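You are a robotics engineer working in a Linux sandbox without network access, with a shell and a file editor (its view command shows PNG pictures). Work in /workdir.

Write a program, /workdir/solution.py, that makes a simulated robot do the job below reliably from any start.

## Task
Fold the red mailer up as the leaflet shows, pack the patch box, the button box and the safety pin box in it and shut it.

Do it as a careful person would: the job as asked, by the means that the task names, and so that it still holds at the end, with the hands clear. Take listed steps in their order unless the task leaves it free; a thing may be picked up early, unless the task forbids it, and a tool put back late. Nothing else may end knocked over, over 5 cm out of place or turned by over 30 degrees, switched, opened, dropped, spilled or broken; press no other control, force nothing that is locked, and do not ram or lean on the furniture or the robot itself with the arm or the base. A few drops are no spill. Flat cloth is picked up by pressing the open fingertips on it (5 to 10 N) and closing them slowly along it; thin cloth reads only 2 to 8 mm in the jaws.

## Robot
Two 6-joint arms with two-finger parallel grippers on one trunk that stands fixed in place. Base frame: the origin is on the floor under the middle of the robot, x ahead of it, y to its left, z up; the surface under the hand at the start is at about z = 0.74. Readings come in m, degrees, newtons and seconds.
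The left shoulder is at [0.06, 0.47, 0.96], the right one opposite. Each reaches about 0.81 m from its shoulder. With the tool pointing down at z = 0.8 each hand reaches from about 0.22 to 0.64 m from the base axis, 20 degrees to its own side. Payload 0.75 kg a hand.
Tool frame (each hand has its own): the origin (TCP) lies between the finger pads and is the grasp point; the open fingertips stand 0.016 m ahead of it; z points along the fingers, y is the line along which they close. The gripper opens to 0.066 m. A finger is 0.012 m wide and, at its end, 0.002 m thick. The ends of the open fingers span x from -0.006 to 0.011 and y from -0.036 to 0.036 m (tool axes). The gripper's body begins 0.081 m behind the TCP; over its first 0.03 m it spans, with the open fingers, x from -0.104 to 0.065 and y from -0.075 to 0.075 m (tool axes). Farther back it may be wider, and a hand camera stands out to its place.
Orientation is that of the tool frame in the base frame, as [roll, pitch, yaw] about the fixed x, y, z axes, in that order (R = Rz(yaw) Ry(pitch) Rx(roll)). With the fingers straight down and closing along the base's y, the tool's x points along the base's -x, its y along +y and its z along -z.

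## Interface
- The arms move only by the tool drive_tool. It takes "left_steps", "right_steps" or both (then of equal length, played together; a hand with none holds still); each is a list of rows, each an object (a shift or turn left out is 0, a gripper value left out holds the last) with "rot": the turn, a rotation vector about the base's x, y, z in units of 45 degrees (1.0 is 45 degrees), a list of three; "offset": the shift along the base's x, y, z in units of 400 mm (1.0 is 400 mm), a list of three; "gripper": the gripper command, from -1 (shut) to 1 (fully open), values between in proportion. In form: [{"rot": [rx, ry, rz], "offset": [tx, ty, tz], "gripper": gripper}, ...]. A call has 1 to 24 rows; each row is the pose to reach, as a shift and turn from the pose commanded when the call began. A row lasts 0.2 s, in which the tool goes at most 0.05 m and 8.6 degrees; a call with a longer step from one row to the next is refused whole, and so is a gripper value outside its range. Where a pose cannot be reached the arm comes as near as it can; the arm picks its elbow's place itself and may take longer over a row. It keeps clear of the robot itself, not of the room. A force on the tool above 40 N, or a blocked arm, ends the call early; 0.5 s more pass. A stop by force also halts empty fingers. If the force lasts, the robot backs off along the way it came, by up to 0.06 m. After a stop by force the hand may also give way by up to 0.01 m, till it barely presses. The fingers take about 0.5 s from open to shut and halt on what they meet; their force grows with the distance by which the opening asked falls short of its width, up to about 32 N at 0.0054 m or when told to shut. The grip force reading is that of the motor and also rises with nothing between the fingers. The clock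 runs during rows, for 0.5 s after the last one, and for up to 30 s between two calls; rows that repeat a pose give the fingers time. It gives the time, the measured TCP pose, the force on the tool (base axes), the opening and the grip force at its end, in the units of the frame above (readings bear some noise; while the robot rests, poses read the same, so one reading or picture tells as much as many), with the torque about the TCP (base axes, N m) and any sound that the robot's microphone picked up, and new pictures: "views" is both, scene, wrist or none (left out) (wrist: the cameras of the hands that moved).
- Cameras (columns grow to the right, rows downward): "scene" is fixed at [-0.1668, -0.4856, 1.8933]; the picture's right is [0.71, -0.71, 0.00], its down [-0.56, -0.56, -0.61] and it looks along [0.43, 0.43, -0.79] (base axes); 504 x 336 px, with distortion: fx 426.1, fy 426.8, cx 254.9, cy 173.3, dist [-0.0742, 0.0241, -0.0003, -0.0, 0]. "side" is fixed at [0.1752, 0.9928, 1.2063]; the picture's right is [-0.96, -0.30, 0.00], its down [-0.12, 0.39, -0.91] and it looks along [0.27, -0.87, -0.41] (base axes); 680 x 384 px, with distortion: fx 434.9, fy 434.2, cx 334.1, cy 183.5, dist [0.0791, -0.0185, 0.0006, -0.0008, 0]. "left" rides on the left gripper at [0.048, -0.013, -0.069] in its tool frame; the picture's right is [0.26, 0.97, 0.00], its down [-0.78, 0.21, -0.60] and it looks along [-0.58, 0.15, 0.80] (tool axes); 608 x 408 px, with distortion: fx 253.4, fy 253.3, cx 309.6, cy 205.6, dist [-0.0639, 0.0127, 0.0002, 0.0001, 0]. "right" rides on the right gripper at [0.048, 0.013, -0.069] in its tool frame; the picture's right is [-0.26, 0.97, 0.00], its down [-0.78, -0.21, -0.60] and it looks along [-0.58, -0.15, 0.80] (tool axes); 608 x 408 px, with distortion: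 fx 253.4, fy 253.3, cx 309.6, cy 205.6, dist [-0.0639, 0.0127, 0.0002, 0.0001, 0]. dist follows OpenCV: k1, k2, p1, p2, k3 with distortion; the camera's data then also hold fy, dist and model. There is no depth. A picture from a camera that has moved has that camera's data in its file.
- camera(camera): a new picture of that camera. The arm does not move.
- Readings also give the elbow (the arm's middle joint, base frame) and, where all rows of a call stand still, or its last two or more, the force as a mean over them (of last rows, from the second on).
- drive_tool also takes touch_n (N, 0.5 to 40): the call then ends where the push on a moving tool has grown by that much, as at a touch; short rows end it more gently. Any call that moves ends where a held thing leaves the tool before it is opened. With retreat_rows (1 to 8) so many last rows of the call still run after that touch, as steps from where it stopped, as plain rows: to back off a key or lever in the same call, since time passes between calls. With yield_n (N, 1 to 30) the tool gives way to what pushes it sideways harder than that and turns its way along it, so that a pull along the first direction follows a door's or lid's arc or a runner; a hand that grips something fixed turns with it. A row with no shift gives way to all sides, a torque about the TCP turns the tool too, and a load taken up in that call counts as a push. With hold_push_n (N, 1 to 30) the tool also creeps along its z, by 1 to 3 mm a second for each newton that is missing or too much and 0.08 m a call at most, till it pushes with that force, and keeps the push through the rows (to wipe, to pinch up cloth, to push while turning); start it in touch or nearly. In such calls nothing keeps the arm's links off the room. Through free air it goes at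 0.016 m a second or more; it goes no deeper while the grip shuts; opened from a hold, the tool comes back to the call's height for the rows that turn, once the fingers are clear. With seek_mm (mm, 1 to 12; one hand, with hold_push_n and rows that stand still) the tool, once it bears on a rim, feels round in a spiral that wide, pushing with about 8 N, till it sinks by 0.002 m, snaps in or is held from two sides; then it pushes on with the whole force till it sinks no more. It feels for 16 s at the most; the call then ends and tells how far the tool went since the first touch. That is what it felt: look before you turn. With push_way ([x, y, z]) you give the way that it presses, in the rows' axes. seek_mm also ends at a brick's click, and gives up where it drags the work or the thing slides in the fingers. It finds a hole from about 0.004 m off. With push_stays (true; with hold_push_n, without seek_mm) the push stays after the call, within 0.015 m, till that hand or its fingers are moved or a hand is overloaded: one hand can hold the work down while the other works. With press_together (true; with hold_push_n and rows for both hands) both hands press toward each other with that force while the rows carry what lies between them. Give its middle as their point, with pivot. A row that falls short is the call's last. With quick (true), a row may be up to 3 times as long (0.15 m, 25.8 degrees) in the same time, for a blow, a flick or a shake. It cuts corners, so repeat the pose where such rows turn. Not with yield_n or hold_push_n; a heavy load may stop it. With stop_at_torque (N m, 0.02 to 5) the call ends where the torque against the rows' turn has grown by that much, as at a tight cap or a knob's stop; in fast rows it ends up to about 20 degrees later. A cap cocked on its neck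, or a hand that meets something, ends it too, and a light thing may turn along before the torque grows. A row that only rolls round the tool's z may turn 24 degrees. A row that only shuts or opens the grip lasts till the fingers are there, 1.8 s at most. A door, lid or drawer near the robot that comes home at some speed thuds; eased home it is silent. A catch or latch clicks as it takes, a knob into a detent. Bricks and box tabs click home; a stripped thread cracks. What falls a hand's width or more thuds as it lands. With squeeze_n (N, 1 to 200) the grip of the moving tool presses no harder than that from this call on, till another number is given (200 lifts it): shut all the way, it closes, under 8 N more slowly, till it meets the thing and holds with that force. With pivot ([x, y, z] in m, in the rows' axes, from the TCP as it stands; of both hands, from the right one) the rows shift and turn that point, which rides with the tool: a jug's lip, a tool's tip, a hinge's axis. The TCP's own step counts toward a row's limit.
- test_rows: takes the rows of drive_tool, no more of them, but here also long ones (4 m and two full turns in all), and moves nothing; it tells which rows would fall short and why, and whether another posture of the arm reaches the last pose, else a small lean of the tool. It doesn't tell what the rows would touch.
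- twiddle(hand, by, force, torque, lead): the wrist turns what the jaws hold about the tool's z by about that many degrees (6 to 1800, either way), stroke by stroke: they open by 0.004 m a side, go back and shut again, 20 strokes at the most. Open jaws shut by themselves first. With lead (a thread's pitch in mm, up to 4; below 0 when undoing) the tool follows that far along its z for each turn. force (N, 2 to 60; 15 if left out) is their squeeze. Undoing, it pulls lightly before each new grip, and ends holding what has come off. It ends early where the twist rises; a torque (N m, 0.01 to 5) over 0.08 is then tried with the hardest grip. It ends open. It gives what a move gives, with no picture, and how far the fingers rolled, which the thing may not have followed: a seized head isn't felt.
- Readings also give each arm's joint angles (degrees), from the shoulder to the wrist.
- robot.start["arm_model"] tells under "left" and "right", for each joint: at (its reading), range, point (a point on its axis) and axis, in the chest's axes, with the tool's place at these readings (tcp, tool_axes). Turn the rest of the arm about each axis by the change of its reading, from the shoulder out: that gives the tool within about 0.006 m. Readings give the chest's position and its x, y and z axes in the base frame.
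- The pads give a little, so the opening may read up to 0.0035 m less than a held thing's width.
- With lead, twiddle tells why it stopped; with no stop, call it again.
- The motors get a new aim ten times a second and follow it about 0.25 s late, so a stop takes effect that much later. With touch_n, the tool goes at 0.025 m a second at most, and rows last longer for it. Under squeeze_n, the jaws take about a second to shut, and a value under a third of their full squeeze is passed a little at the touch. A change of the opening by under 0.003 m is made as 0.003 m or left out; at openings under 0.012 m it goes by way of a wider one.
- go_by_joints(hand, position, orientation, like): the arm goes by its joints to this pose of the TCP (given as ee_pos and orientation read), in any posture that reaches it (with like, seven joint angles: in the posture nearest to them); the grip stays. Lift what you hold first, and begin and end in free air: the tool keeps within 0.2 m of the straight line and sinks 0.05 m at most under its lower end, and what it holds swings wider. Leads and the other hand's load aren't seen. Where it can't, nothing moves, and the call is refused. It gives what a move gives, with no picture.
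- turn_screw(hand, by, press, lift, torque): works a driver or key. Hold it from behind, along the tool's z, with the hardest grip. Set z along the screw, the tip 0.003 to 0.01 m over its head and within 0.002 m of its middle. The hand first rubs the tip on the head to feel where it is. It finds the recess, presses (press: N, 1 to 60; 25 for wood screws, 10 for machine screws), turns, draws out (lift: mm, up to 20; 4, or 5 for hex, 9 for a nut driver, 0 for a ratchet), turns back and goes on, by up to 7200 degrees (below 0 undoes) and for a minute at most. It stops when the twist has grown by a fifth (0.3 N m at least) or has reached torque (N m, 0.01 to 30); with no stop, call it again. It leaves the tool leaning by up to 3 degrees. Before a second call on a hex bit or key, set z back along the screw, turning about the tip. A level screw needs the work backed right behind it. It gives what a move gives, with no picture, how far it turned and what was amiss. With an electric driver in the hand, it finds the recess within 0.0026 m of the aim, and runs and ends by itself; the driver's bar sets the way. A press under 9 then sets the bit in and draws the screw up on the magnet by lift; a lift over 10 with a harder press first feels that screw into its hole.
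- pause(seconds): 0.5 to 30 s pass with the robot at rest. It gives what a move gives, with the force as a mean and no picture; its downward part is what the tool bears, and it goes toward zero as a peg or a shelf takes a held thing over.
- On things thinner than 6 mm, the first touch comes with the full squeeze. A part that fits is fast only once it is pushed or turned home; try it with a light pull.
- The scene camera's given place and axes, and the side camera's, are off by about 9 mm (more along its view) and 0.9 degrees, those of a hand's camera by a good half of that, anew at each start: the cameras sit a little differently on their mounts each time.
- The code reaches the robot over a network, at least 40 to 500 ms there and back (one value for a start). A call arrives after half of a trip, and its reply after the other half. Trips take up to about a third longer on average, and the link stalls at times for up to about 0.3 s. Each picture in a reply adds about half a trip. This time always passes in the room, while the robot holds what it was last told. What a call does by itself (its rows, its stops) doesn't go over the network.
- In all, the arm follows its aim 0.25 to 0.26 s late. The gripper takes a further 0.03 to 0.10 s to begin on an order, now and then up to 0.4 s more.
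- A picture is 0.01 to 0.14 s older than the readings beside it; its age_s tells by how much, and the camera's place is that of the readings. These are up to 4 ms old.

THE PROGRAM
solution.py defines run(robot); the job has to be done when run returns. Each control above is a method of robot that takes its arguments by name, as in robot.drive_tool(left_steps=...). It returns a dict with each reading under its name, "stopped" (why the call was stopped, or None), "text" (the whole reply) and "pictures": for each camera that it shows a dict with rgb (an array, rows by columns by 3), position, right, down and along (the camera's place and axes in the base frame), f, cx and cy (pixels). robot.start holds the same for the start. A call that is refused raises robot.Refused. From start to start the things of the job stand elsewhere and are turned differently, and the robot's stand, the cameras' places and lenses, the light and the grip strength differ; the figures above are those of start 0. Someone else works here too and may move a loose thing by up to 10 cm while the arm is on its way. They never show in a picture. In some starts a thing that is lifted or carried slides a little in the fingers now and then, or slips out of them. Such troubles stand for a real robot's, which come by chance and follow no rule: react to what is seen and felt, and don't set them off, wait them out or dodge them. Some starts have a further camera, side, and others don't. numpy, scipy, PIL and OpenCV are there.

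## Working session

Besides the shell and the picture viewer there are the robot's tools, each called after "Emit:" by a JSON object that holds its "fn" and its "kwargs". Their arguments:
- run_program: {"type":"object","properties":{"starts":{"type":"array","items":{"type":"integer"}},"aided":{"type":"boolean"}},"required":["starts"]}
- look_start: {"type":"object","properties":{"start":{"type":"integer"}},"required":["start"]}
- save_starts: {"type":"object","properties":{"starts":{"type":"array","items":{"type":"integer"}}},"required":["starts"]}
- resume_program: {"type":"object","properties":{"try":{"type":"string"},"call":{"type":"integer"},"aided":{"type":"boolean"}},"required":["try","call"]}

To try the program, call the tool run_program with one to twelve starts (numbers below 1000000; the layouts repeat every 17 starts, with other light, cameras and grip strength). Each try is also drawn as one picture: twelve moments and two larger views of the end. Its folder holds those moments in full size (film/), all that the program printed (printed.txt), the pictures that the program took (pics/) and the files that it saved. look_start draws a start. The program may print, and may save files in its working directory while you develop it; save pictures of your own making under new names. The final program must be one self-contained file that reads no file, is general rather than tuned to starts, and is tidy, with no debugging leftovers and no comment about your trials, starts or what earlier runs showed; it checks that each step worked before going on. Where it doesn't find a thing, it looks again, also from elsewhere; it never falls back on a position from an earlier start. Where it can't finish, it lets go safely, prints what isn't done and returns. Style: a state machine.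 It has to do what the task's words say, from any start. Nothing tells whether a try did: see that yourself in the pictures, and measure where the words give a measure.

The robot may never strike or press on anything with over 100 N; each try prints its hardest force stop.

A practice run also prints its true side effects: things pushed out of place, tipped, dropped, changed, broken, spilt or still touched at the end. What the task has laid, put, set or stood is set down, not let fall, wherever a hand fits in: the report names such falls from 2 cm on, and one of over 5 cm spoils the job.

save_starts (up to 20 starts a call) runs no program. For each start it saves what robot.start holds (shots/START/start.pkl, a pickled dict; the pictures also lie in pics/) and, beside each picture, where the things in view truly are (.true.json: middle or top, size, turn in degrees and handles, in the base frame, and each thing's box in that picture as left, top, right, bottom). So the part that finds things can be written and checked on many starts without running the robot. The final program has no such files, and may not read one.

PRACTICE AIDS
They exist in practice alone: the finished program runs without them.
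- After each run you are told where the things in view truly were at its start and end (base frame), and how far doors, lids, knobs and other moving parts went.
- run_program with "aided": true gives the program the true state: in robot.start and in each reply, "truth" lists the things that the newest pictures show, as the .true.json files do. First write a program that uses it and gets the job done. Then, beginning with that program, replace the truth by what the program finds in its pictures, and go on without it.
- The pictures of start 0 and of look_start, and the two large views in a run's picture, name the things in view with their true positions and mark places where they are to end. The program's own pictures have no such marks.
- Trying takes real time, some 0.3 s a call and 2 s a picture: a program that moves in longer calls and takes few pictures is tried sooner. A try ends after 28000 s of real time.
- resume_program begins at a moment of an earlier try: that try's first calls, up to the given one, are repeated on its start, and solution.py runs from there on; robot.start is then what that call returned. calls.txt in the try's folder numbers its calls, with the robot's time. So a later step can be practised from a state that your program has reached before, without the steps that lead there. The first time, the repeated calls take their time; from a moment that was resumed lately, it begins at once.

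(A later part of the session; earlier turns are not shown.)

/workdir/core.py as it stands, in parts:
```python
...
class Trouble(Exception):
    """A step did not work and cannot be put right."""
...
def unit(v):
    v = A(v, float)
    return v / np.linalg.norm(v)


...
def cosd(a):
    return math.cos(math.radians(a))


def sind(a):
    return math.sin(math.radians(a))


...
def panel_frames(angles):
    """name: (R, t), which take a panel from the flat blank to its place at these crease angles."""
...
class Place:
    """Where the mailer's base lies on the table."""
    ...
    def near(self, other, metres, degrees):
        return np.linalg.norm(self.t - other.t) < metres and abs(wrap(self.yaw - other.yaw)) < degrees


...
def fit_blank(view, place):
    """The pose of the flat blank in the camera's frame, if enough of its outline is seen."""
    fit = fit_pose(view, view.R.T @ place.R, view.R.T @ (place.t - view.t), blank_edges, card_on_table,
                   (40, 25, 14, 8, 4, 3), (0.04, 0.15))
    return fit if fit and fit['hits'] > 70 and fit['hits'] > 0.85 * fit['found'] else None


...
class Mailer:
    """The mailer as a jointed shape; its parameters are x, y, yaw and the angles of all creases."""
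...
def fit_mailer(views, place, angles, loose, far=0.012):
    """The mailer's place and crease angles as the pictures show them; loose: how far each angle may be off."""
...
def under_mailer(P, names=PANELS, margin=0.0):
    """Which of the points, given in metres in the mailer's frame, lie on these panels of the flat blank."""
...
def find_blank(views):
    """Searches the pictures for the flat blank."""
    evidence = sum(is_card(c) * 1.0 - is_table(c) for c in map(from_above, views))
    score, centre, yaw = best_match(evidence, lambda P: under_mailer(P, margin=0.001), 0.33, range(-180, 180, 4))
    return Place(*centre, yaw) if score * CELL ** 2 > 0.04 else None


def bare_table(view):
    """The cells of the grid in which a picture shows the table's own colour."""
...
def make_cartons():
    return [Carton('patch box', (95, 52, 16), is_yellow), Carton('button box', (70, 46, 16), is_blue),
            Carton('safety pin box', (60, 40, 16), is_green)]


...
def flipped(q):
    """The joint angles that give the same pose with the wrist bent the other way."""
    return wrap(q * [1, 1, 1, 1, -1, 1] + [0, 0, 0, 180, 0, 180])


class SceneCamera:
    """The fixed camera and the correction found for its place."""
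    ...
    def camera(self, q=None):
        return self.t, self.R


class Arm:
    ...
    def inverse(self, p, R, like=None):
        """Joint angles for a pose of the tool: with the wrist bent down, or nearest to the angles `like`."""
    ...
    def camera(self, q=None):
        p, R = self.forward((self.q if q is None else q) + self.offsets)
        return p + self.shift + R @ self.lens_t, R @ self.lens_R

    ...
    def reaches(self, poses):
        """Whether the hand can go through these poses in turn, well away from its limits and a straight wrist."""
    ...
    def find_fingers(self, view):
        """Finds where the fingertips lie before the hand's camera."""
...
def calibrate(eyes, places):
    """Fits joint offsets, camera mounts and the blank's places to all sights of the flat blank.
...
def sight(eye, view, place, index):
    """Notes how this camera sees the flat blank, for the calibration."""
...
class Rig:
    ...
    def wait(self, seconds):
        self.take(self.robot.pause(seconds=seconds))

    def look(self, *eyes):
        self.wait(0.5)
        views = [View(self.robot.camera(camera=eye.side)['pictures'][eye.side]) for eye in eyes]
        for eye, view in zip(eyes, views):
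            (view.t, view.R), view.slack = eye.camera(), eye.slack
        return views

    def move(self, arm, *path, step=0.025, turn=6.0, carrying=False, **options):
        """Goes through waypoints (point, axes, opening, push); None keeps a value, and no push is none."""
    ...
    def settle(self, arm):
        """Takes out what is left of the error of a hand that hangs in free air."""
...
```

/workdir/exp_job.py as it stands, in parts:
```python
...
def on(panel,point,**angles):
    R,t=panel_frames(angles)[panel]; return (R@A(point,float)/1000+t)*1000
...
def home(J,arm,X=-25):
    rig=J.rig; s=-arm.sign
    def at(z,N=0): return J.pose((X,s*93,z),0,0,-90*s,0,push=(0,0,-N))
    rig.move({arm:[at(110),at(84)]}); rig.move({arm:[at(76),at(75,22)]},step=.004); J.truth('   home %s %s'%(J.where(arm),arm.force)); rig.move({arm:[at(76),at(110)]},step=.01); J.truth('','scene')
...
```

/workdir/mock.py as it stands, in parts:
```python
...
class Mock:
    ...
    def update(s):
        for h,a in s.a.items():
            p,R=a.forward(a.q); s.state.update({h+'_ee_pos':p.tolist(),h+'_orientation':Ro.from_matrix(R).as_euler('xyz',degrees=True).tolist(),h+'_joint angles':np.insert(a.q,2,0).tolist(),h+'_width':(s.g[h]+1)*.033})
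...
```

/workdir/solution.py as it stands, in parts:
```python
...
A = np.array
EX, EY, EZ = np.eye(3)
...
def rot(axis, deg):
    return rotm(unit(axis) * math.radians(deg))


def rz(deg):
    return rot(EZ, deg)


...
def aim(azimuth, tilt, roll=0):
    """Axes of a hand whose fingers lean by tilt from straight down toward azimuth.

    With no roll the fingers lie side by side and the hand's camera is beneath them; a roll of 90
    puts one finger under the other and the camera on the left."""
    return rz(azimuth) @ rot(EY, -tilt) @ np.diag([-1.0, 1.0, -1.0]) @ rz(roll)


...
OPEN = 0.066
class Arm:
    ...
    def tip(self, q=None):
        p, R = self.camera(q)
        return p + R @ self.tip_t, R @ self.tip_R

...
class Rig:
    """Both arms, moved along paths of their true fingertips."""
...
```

```bash
cd /workdir && cat > src/d_bench.py <<'E'
MIDDLE = Place(0.38, 0.01, 0)
TRAY = dict(front=88, back=88, lid=-13, lfe=90, lbe=90, rfe=90, rbe=90, lo=90, lt=90, li=90, ro=90, rt=90, ri=90)
SIGHTS = ((0, 10, 0, 0.3), (-35, 20, -40, 0.24), (35, 20, 40, 0.24), (0, 35, 0, 0.2), (-60, 5, 30, 0.3),
          (60, 5, -30, 0.3), (-20, 25, 70, 0.22), (20, 25, -70, 0.22))


def carried(panel, angles, point, R, *rest):
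    """A pose that is given on the flat blank, taken along with this panel."""
    return (on(panel, point, angles), panel_frames(angles)[panel][0] @ R, *rest)


def lower_at(point, R, grip):
    """The pose that puts the lower of the two fingertips at this point."""
    return point + R[:, 1] * np.sign(R[2, 1]) * grip / 2, R, grip


def behind(mm, point, R, *rest):
    """The same pose, drawn back along the fingers."""
    return (point - R[:, 2] * mm, R, *rest)


def on_flat_wall(s):
    """The way in for a hand that holds the blank down by an inner side wall."""
    R = aim(30, 40)
    return [((-10, s * 205, z), R, 66, -EZ * force) for z, force in ((70, 0), (15, 0), (6.2, 0), (6.2, 20))]


def on_base(s):
    """The way in for a hand that stands astride a pair of ears and holds the base down."""
    R = aim(0, 0, 180)
    return [((x, s * y, z), R, 66, -EZ * force)
            for x, y, z, force in ((-60, 150, 160, 0), (-15, 85, 130, 0), (-15, 85, 12, 0), (-15, 85, 3, 0),
                                   (-15, 85, 3, 18))]


def round_wall(s):
    """The way in for a hand that pinches a finished side wall from above."""
    R = aim(0, 0, 180)
    return [((x, s * y, z), R, grip, -EZ * force)
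            for x, y, z, grip, force in ((-60, 150, 160, 40, 0), (-25, 95, 130, 40, 0), (-25, 95, 50, 40, 0),
                                         (-25, 95, 50, 0, 0), (-25, 95, 50, 0, 0), (-25, 95, 50, 0, 12))]


def on_wall(s):
    """The way in for a hand that presses on top of a finished side wall from outside."""
    R = aim(-90 * s, 62)
    return [((-10, s * y, z), R, 66, -EZ * force)
            for y, z, force in ((144, 105, 0), (94, 88, 0), (94, 80.3, 0), (94, 80.3, 12))]


class Bench:
    """What is known of the table and the things on it, with the moves and looks that all steps share.

    A pose in the mailer's frame is (point, axes, opening in mm, push in N)."""

    def __init__(self, robot):
        self.rig = Rig(robot)
        self.left, self.right = self.rig.arms
        self.scene = SceneCamera(robot.start)
        self.cartons = make_cartons()
        self.place, self.places = None, []
        self.angles = dict.fromkeys(Mailer.names[1:], 0.0)
        self.free = np.zeros(GRID.shape[:2], bool)
        self.holds = {}

    def world(self, point, R, grip=0, push=(0, 0, 0)):
        return self.place.at(point), self.place.R @ R, grip / 1000, self.place.R @ A(push, float)

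    def go(self, arm, *path, **options):
        self.rig.move(arm, *(self.world(*pose) for pose in path), **options)

    def jump(self, arm, pose, flip=False):
        pose = self.world(*pose)
        self.rig.jump(arm, pose, flipped(arm.inverse(*pose[:2], reach=0.02)) if flip else None)

    def rest(self, arm):
        """Takes the hand up and out of the way."""
        self.rig.jump(arm, (A([0.3, arm.s * 0.4, 1.0]), aim(0, 0)))

    def stand_by(self, arm):
        """Takes the hand to where its camera looks into the mailer from the side."""
        self.jump(arm, ((-30, arm.s * 215, 185), aim(-90 * arm.s, 30)))

    def hold(self, arm, way):
        """Has this hand hold the mailer in the given way, and takes the other hand off it."""
        if self.holds.get(arm.side, (None,))[0] != way.__name__:
            self.let_go(arm)
            path = [self.world(*pose) for pose in way(arm.s)]
            self.rig.jump(arm, path[0])
            self.rig.move(arm, *path[:-2])
            self.rig.settle(arm)
            self.holds[arm.side] = way.__name__, path
            self.rig.move(arm, *path[-2:], step=0.005)
        self.let_go(self.left if arm is self.right else self.right)

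    def let_go(self, arm):
        if arm.side in self.holds:
            _, path = self.holds.pop(arm.side)
            self.rig.move(arm, *path[-2::-1])
            self.stand_by(arm) if self.place.near(MIDDLE, 0.08, 20) else self.rest(arm)

    def back_off(self, arm):
        """Frees a hand from whatever it was doing."""
        self.holds.pop(arm.side, None)
        p, R = arm.tip()
        grip = min(arm.width + 0.014, OPEN)
        self.rig.move(arm, (p, R, grip), (p - R[:, 2] * 0.09, R, grip), step=0.012, squeeze_n=200)
        self.rig.move(arm, (arm.goal[0] + EZ * max(0, 0.9 - arm.goal[0][2]), R, grip))

    def gaze(self, arm, target, swing, tilt, roll, height):
        """A pose within reach from which the hand's camera sees the target, or the table short of it."""
        toward = unit((target - arm.shoulder) * [1, 1, 0])
        R = aim(math.degrees(math.atan2(toward[1], toward[0])) + swing, tilt, roll)
        ray = R @ [-0.22, 0, 0.975]
        p = target + ray * height / ray[2] - R @ [0.044, 0, -0.085]
        for short in np.arange(0, 0.4, 0.02):
            pose = p - toward * short, R
            if 0.25 < pose[0][0] < 0.54 and arm.reaches([pose]):
                return pose
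        return None

    def spot_blank(self):
        """Searches the table for the flat blank, first with the fixed camera and then with the hands'."""
        for eyes in ([self.scene], [self.scene, *self.rig.arms]):
            views = self.rig.look(*eyes)
            self.place = find_blank(views)
            if self.place and fit_blank(views[0], self.place):
                return views[0]
        return None

    def take_sights(self, counts):
        """Looks at the flat blank from many sides, which calibrates arms and cameras and maps the free table."""
        for arm in self.rig.arms:
            self.rest(arm)
        first = self.spot_blank()
        if first is None:
            return False
        eyes, index, looks = (self.scene, *self.rig.arms), len(self.places), [(self.scene, None, first)]
        for arm, count in zip(self.rig.arms, counts):
            for way in SIGHTS[:count]:
                pose = self.gaze(arm, self.place.at(20, arm.s * 50, 0), *way)
                if pose:
                    self.rig.jump(arm, pose)
                    view, = self.rig.look(arm)
                    looks.append((arm, arm.q, view))
                    arm.find_fingers(view)
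            self.rest(arm)
        looks.append((self.scene, None, *self.rig.look(self.scene)))
        places = self.places + [self.place]
        for _ in range(2):
            for eye in eyes:
                eye.sights = [s for s in eye.sights if s[1] < index]
            for eye, q, view in looks:
                view.t, view.R = eye.camera(q)
                sight(eye, q, view, places[index], index)
            places, miss = calibrate(eyes, places)
        for arm in self.rig.arms:
            arm.goal = arm.tip(arm.aim)
        if miss > 3 or len(self.left.sights) < 4:
            return False
        self.place, self.places = places[index], places
        for eye, q, view in looks:
            view.t, view.R = eye.camera(q)
            self.free |= bare_table(view)
        self.free |= under_mailer((GRID - self.place.t[:2]) @ self.place.R[:2, :2], margin=0.008)
        return True

    def survey(self, *arms, **guesses):
        """Measures the mailer's place and creases; guesses: angles worth trying for creases that were moved."""
        loose = {k: 1.0 if abs(a) < 4 else 3.0 for k, a in self.angles.items()} | dict.fromkeys(guesses, 10.0)
        starts = [self.angles | dict(zip(guesses, v)) for v in itertools.product(*guesses.values())]
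        views = self.rig.look(self.scene, *arms)
        best = max((fit_mailer(views, self.place, angles, loose) for angles in starts), key=lambda fit: fit['hits'])
        if best['hits'] < 0.3 * best['sought'] or best['vague'] > 0.002:
            best = self.search(views, best, loose)
        self.place = best['place']
        for crease in {'front', 'back', 'lid', *guesses}:
            self.angles[crease] = best['angles'][crease]
        return best

    def search(self, views, best, loose):
        """Looks for a mailer that is not where it was left."""
        for dx, dy in itertools.product(np.arange(-0.09, 0.1, 0.03), repeat=2):
            fit = fit_mailer(views, Place(self.place.x + dx, self.place.y + dy, self.place.yaw), best['angles'],
                             loose, 0.025)
            best = fit if fit['hits'] > 1.2 * best['hits'] else best
        if best['hits'] < 40:
            raise Trouble('the mailer cannot be made out')
        return best

    def pinches(self, arm, low, high):
        """Whether the opening of the hand lies between these millimetres."""
        return low < arm.width * 1000 < high
E
cat > src/e_folds.py <<'E'
class Folds(Bench):
    """The steps that fold the mailer. Each tells whether it has worked."""

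    def drag(self, goal):
        """Slides the flat blank to the goal with two fingertips on its base."""
        arm, start, R = self.left, self.place, aim(-self.place.yaw, 0)
        self.jump(arm, ((0, 0, 90), R))
        self.go(arm, ((0, 0, 90), R, 66))
        self.survey(arm)
        start = self.place
        self.go(arm, ((0, 0, 12), R, 66))
        self.rig.settle(arm)
        self.go(arm, ((0, 0, 3), R, 66), ((0, 0, 3), R, 66, -EZ * 14), step=0.005)
        path = []
        for share in (0.25, 0.5, 0.75, 1):
            self.place = start.toward(goal, share, 1.2 * share)
            path.append(self.world((0, 0, 3), R, 66, -EZ * 14))
        self.rig.move(arm, *path, step=0.01, turn=2)
        self.go(arm, ((0, 0, 3), R, 66), ((0, 0, 12), R, 66), ((-30, 0, 170), R, 66))
        self.place = goal
        self.survey(arm)

    def lever(self, arm, panel, edge, out, roll, lean, angle, press, squeeze, wait):
        """Bends a flat panel up by its edge: one finger stands on the panel while the other squeezes the edge."""
        n = A([cosd(out), sind(out), 0])
        R, z = rot(n, lean) @ aim(out + 180, 1.9, roll), 2.05 + 4.9 * sind(abs(lean))

        def at(gap, up=0, bend=0, force=0, grip=66):
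            return carried(panel, {panel: bend}, A([*edge, z + up]) + n * (gap - 33), R, grip, -EZ * force)

        self.go(arm, at(3, 70))
        self.survey(arm)
        self.go(arm, at(3, 20), at(3, 5), step=0.015)
        self.rig.settle(arm)
        self.go(arm, at(3), at(3, force=press), step=0.005)
        self.go(arm, *[at(0.5, force=press, grip=52)] * 4, squeeze_n=squeeze)
        if self.pinches(arm, 56, 65):
            self.go(arm, *(at(0.5, 0, angle * share, press, 52) for share in (1 / 3, 2 / 3, 1)), turn=3)
            self.rig.wait(wait)
            worked, half = self.pinches(arm, 56, 65), angle / 2
            self.go(arm, at(0.5, 0, half, press / 2, 52))
        else:
            worked, half = False, 0
        self.go(arm, at(3, 0, half, 2), at(3, 4, half), at(3, 30, half))
        self.go(arm, at(3, 70), squeeze_n=200)
        return worked

    def lift_wing(self):
        """Bends the lid's left wing up, so that it can serve as a handle."""
        self.hold(self.right, on_flat_wall)
        self.jump(self.left, ((190, 120, 110), aim(-90, 0, -90)))
        if not self.lever(self.left, 'lw', (200, 151), 90, -90, -22, 38, 16, 10, 3):
            return False
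        self.angles['lw'] = 17
        return True

    def fold_back_wall(self):
        """Takes the lid by its wing and carries it far over, till the back wall stays upright."""
        arm, now = self.left, self.angles
        self.hold(self.right, on_flat_wall)

        def wing(back, bend, grip=0, off=0, out=0, lid=0):
            return carried('lw', dict(back=back, lid=lid, lw=bend), (195, 122 + out, 1.5 + off), aim(-90, 90, -90), grip)

        def scoop(y, z):
            return lower_at(A([195, y, z]), aim(-90, 60, -90), 66)

        way_out = [((-10, 200, 200), aim(-100, 70, -90), 30), ((-120, 130, 200), aim(-110, 50, -90), 30)]
        if now['back'] < 20:
            self.go(arm, ((-20, 60, 130), aim(-90, 0, -90), 66))
            self.jump(arm, scoop(175, 90), flip=True)
            self.go(arm, scoop(165, 20))
            self.rig.settle(arm)
            self.go(arm, scoop(160, 5), scoop(135, 5), step=0.01)
            self.go(arm, wing(0, 35, 50, 22), wing(0, 35, 12, 3), wing(0, 35), step=0.005)
        else:
            self.jump(arm, way_out[1], flip=True)
            self.go(arm, way_out[0], *(wing(now['back'], 0, grip, out=out, lid=now['lid'])
                                       for grip, out in ((50, 60), (50, 0), (0, 0), (0, 0))))
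        if not self.pinches(arm, 1, 9):
            self.back_off(arm)
            return False
        backs = [a for a in (15, 28, 40, 55, 70, 83, 95, 108, 120, 130, 140, 150, 157) if a > now['back']]
        bends = np.interp(backs, (15, 95, 160), (35, 5, -24))
        self.go(arm, *map(wing, backs, bends), step=0.015)
        self.rig.wait(9)
        self.go(arm, wing(140, -14), wing(120, -5), wing(100, 0), wing(90, 0), wing(90, 0, 30), wing(90, 0, 30, out=60))
        now.update(back=85, lid=7, lw=0, lbe=-12, rbe=-12)
        self.go(arm, *way_out)
        self.jump(arm, ((-130, 100, 200), aim(0, 2, 90)))
        self.survey(arm, back=(85, 70, 100), lid=(7, -8, 22))
        return now['back'] > 77

    def lift_front_edge(self):
        self.hold(self.right, on_flat_wall)
        if not self.lever(self.left, 'front', (-132, 40), 180, 90, 0, 34, 15, 16, 7):
            return False
        self.angles['front'] = 14
        return True

    def fold_front_wall(self):
        """Scoops the front wall up and pushes it far over, till it stays upright."""
        arm, y = self.left, -25
        self.hold(self.right, on_flat_wall)

        def low(x, z, tilt, grip=66):
            return lower_at(A([x, y, z]), aim(0, tilt, 90), grip)

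        def pinch(front, grip=0, off=0):
            return carried('front', dict(front=front), (-114, y, 1.5 + off), aim(0, 90, 90), grip)

        def push(front, tilt):
            x, _, z = on('front', (-116, y, -0.5), dict(front=front))
            return low(x, z, tilt, 30)

        if self.angles['front'] < 35:
            self.go(arm, low(-135, 70, 30), low(-142, 25, 50))
            self.rig.settle(arm)
            self.go(arm, low(-138, 5, 52), low(-116, 5, 52), step=0.008)
            self.go(arm, pinch(36, 50, 23), pinch(42, 12, 4), pinch(45), step=0.005)
            if not self.pinches(arm, 1, 12):
                self.back_off(arm)
                return False
            self.go(arm, pinch(58), pinch(72), pinch(85), step=0.008)
        else:
            self.go(arm, low(-125, 110, 25, 30), push(self.angles['front'] - 25, 25), push(85, 25), step=0.015)
        self.go(arm, push(100, 25), push(120, 35), push(140, 35), push(160, 32), step=0.008)
        self.rig.wait(8)
        self.go(arm, push(140, 35), push(115, 35), push(95, 35), push(80, 35), low(-85, 100, 30, 30), step=0.012)
        self.angles.update(front=87, lfe=-11, rfe=-11)
        self.go(arm, ((-130, 100, 200), aim(0, 2, 90), 36))
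        self.survey(arm, front=(87, 72, 102, 55, 14))
        return self.angles['front'] > 77

    def shift_tray(self):
        """Takes the mailer by its front wall to the middle, where both hands reach its sides."""
        arm, R = self.left, aim(0, 0, 90)
        for other in self.rig.arms:
            self.let_go(other)
        self.rest(self.right)

        def at(z, grip=0):
            return (-61, 35, z), R, grip

        self.jump(arm, ((-130, 100, 200), R))
        self.go(arm, at(110, 36), at(55, 36), at(55), at(55), at(59))
        if self.pinches(arm, 1, 6):
            start, path = self.place, []
            turned = Place(MIDDLE.x, start.y - 0.1 * (start.y - MIDDLE.y), 0.15 * start.yaw)
            for self.place in (start.toward(turned, 0.5), turned, turned.toward(MIDDLE, 0.5, 1), MIDDLE):
                path.append(self.world(*at(59)))
            self.rig.move(arm, *path, step=0.012, turn=3)
        self.go(arm, at(55), at(55, 30), at(130, 30), ((-80, 200, 150), R, 30))
        self.stand_by(arm)
        self.survey(arm)
        return self.place.near(MIDDLE, 0.015, 5)

    def fold_ear(self, arm, wall):
        """Sweeps an ear in with the shut fingers and on beyond square, till it stays in."""
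        s, k, ear = arm.s, 1 if wall == 'back' else -1, arm.side[0] + wall[0] + 'e'
        self.hold(self.other(arm), on_base)
        stand = min(self.angles[wall], 88)

        def at(a):
            azimuth = np.interp(a, (0, 90, 155), (-100, -88, -80) if k > 0 else (-87, -88, -96))
            point = on(ear, (k * 73, s * (95 + np.interp(a, (30, 100), (47, 36))), -3), {ear: a, wall: stand})
            return point + EZ * np.interp(a, (-32, 0), (3, 0)), aim(s * azimuth, np.interp(a, (0, 60), (50, 56)))

        first = min(self.angles[ear], 85) - 22
        self.jump(arm, behind(70, *at(first)))
        self.go(arm, behind(70, *at(first)), at(first))
        self.go(arm, *(at(a) for a in (0, 30, 60, 90, 115, 140, 157) if a > first), step=0.01)
        self.rig.wait(6)
        self.go(arm, at(135), at(110), at(85), at(72), behind(70, *at(72)), step=0.012)
        self.stand_by(arm)
        self.survey(arm, **{ear: (89, 74, 104, 55, 30, 0)})
        return self.angles[ear] > 82

    def lean_lid_back(self, arm):
        """Bends the lid back by a wing, so that it stays out of the side walls' way, and sets the back wall upright."""
        s, now = arm.s, self.angles
        self.hold(self.other(arm), on_base)
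        R = rz(-15 * s) @ aim(-90 * s, 90, -90 * s)

        def at(back, lid, grip=0, out=0):
            return carried('lid', dict(back=back, lid=lid), (195, s * (122 + out), 1.5), R, grip)

        back, lid = now['back'], now['lid']
        self.jump(arm, at(back, lid, out=90))
        self.go(arm, at(back, lid, 50, 70), at(back, lid, 50), at(back, lid), at(back, lid))
        if self.pinches(arm, 1, 6):
            if lid > -8:
                self.go(arm, at(84, -15), at(88, -30), at(92, -45), step=0.008)
                self.rig.wait(4)
            self.go(arm, at(95, -30), at(98, -22), at(90, -15), step=0.01)
            back, lid = 90, -15
        self.go(arm, at(back, lid, 40), at(back, lid, 40, 90))
        self.stand_by(arm)
        self.survey(arm, back=(87, 77), lid=(-13, 0))
        return now['back'] > 81 and now['back'] + now['lid'] < 85

    def right_front_wall(self, arm):
        """Nudges the front wall upright, where folding its ears has tipped it outward."""
        self.hold(self.other(arm), on_base)

        def at(x):
            return A([x, arm.s * 89, 48]), aim(-90 * arm.s, 56)

        self.jump(arm, behind(60, *at(-95)))
        self.go(arm, behind(60, *at(-95)), at(-95))
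        self.go(arm, at(-62), at(-80), step=0.007)
        self.go(arm, behind(60, *at(-80)))
        self.stand_by(arm)
        self.survey(arm, front=(87, 77))
        return self.angles['front'] > 81

    def hold_for_wall(self, arm):
        other = self.other(arm)
        self.hold(other, round_wall if self.angles[other.side[0] + 'i'] > 70 else on_base)

    def lift_side_edge(self, arm):
        s, inner = arm.s, arm.side[0] + 'i'
        self.hold_for_wall(arm)
        self.jump(arm, ((0, s * 215, 110), aim(-90 * s, 2, 90 * s)))
        worked = self.lever(arm, inner, (0, s * 248.5), 90 * s, 90 * s, 0, 34, 15, 16, 6)
        self.angles[inner] = 13 * worked
        self.go(arm, ((0, s * 230, 110), aim(-90 * s, 0, 90 * s), 66))
        return worked

    @staticmethod
    def jaws(s, point, tilt, grip, end):
        """A pose for work on a side wall; end: +1 puts the upper fingertip at the point, -1 the lower one."""
        across = A([0, -s * cosd(tilt), sind(tilt)])
        return point - end * across * grip / 2, rot(EX, -s * tilt) @ rot(EY, -7) @ aim(-90 * s, 0, -90 * s), grip

    def raise_side_wall(self, arm):
        """Scoops up the edge of a side wall and carries the wall upright, so that it stays half raised."""
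        s, (outer, inner) = arm.s, (arm.side[0] + k for k in 'oi')
        self.hold_for_wall(arm)

        def scoop(y, z, tilt):
            return self.jaws(s, A([-25, s * y, z]), tilt, 66, -1)

        def pinch(a, b, grip=0, off=0, reach=52):
            point = on(inner, (-25, s * (178.2 + reach), 1.5 + off), {outer: a, inner: b})
            return self.jaws(s, point, 90 - a - b, grip, 0)

        self.jump(arm, scoop(265, 60, 45))
        self.go(arm, scoop(260, 20, 52))
        self.rig.settle(arm)
        self.go(arm, scoop(256, 6, 54), scoop(232, 6, 54), step=0.01)
        self.go(arm, pinch(0, 34, 50, 23), pinch(0, 40, 12, 4), pinch(2, 41), step=0.005)
        if not self.pinches(arm, 1, 9):
            self.back_off(arm)
            return False
        self.go(arm, pinch(15, 33), pinch(30, 25), pinch(45, 20), pinch(60, 15), pinch(75, 11), pinch(90, 8), step=0.012)
        self.rig.wait(3)
        worked = self.pinches(arm, 1, 9)
        self.go(arm, pinch(70, 10), pinch(50, 12), pinch(50, 12, 30), pinch(50, 12, 30, reach=95), step=0.015)
        self.angles.update({outer: 48, inner: 13})
        return worked

    def roll_side_wall(self, arm):
        """Sweeps the inner wall over the ears and down, squeezes the double wall and slides its tabs to their slots."""
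        s, (outer, top, inner) = arm.s, (arm.side[0] + k for k in 'oti')
        self.hold_for_wall(arm)

        def sweep(a, curl, tilt):
            reach = np.interp(curl, (92, 145), (52, 59))
            point = on(inner, (-25, s * (178.2 + reach), -0.5), {outer: a, top: curl / 2, inner: curl / 2})
            gap = np.interp(curl, (120, 160), (103.5, 101)) - s * point[1]
            return self.jaws(s, point, tilt, 66 if curl < 100 else min(66, gap / cosd(tilt)), 1)

        def astride(y, z, grip):
            return self.jaws(s, A([-25, s * y, z]), 0, grip, 0)

        above = self.jaws(s, A([-25, s * 235, 125]), 55, 66, 1)
        self.jump(arm, above)
        self.go(arm, above, self.jaws(s, A([-25, s * 215, 112]), 58, 66, 1))
        self.go(arm, *(sweep(*stage) for stage in ((50, 12, 58), (70, 25, 52), (86, 50, 40), (90, 70, 27), (90, 92, 17),
                                                   (90, 120, 14), (90, 145, 9), (90, 160, 3))), step=0.008)
        self.go(arm, astride(92, 18, 14), astride(95, 21, 0), astride(95, 21, 0))
        rolled = self.pinches(arm, 6, 12)
        if rolled:
            self.go(arm, *[astride(95, 21, 0)] * 3, squeeze_n=4)
            self.go(arm, astride(95, 14, 0), step=0.003)
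            self.go(arm, *[astride(95, 14, 24)] * 2, squeeze_n=200)
            self.angles.update({outer: 90, top: 80, inner: 100})
        self.go(arm, astride(92, 14 if rolled else 21, 40), astride(92, 110, 40))
        return rolled

    def lock_side_wall(self, arm):
        """Presses on top of the rolled wall till its tabs are home."""
        s, (outer, top, inner) = arm.s, (arm.side[0] + k for k in 'oti')
        self.hold_for_wall(arm)

        def at(z, force=0):
            return (-25, s * 93, z), aim(0, 0, -90 * s), 0, -EZ * force

        self.go(arm, at(110), at(84))
        self.rig.settle(arm)
        self.go(arm, at(76), at(75, 22), step=0.004)
        self.go(arm, at(76), at(120), step=0.012)
        self.angles.update({outer: 90, top: 90, inner: 90})
        self.stand_by(arm)
        self.survey(arm)
        return self.rig.clicks >= 2 * sum(self.angles[k] > 70 for k in ('li', 'ri'))

    def fold_tuck(self, arm):
        """Takes the tuck flap by its end and bends it till it stays well turned in."""
        s, now = arm.s, self.angles
        self.hold(self.other(arm), on_wall)

        def at(tuck, grip=0, out=0):
            return carried('tuck', now | dict(tuck=tuck), (283, s * (64 + out), 1.5), aim(-90 * s, 90, 90 * s), grip)

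        first = now['tuck']
        self.go(arm, ((-40, s * 190, 200), aim(0, 0, -90 * s), 50))
        self.jump(arm, at(first, out=110))
        self.go(arm, at(first, 50, 60), at(first, 50), at(first), at(first))
        if self.pinches(arm, 1, 6):
            self.go(arm, *map(at, np.linspace(first, 112, 7)[1:]), turn=8)
            self.rig.wait(2)
            self.go(arm, at(85), at(60), turn=8)
            first = 60
        self.go(arm, at(first, 16), at(first, 16, 90))
        self.stand_by(arm)
        self.survey(arm, tuck=(60, 45, 75, 25, 0))
        return now['tuck'] > 45

    def fold_wing(self, arm):
        """Rolls a wing of the lid over with one finger and squeezes it against the other, till it stays square."""
        s, wing, now = arm.s, arm.side[0] + 'w', self.angles
        self.hold(self.other(arm), on_wall)
        R, lid = rz(-15 * s) @ aim(-90 * s, 90, -90 * s), now['lid']

        def at(a, forward=0, margin=66, out=0):
            height = 42 * sind(a) + (1.5 if a > 90 else -4) * abs(cosd(a))
            grip = min(66, height + 1.5 + margin) if a > 90 else 66
            point = 200, s * (87.2 + 42 * cosd(a) + 1.5 * sind(a) + out), 1.5 + height - grip / 2
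            return carried('lid', dict(back=now['back'], lid=lid + forward), point, R, grip)

        first = min(now[wing], 85) - 25
        self.jump(arm, at(first, out=90))
        self.go(arm, at(first, out=50), at(first))
        self.go(arm, *(at(*stage) for stage in ((10, 8), (35, 16), (65, 16), (95, 14), (120, 12, 8), (142, 10, 2),
                                                (160, 10, 0)) if stage[0] > first), step=0.01)
        self.rig.wait(2)
        self.go(arm, at(135, 10, 6), at(110, 10, 10), at(85, 10), at(70, 10), at(70, 10, out=90), step=0.012)
        self.stand_by(arm)
        self.survey(arm, **{wing: (90, 75, 105, 50, 0)})
        return now[wing] > 84

    def shut_lid(self, arm):
        """Brings the lid down with one finger on it and one on the tuck flap, which so goes in behind the front wall."""
        s, now = arm.s, self.angles
        self.hold(self.other(arm), on_wall)

        def astride(lid, tuck, down, back, grip=None, tilt=0, push=(0, 0, 0)):
            angles = dict(back=90, lid=lid, tuck=tuck)
            flap, top = on('tuck', (247 + down, s * 30, -1), angles), on('lid', (247 - back, s * 30, -1), angles)
            if grip is None:
                grip, tilt = np.linalg.norm(top - flap), math.degrees(math.atan2(top[2] - flap[2], top[0] - flap[0]))
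            half = A([cosd(tilt), 0, sind(tilt)]) * grip / 2
            return flap + half if down else top - half, rot(EY, -tilt) @ aim(-90 * s, 22), grip, push

        first = astride(now['back'] + now['lid'] - 90, now['tuck'], 38, 0, 66)
        self.go(arm, ((20, s * 190, 270), aim(-90 * s, 35), 66), (first[0] + EZ * 30, *first[1:]))
        self.go(arm, first, astride(15, 78, 38, 0, 60, 0, (0, 0, -2)),
                *(astride(*stage, push=(ahead, 0, -3)) for *stage, ahead in (
                    (30, 95, 40, 24, 1), (42, 112, 40, 34, 2), (52, 120, 40, 40, 3), (58, 118, 38, 40, 3),
                    (65, 112, 34, 40, 3))), step=0.008)
        self.go(arm, *(astride(lid, 90, 0, 38, 66, tilt, (0, 0, -3)) for lid, tilt in ((66, 22), (75, 12), (84, 5), (91, 0))),
                step=0.006)
        self.rig.wait(8)
        point, R, grip, _ = astride(88, 90, 0, 38, 66)
        self.go(arm, (point, R, grip), (point + EZ * 15, R, grip), step=0.008)
        self.go(arm, (point + EZ * 110, R, grip))
        now.update(back=90, lid=90, tuck=90, lw=90, rw=90)
        self.stand_by(arm)
        self.survey(arm, lid=(90, 80, 65, 45, 25))
        return now['lid'] > 86
E
```

```text
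(no output)
```

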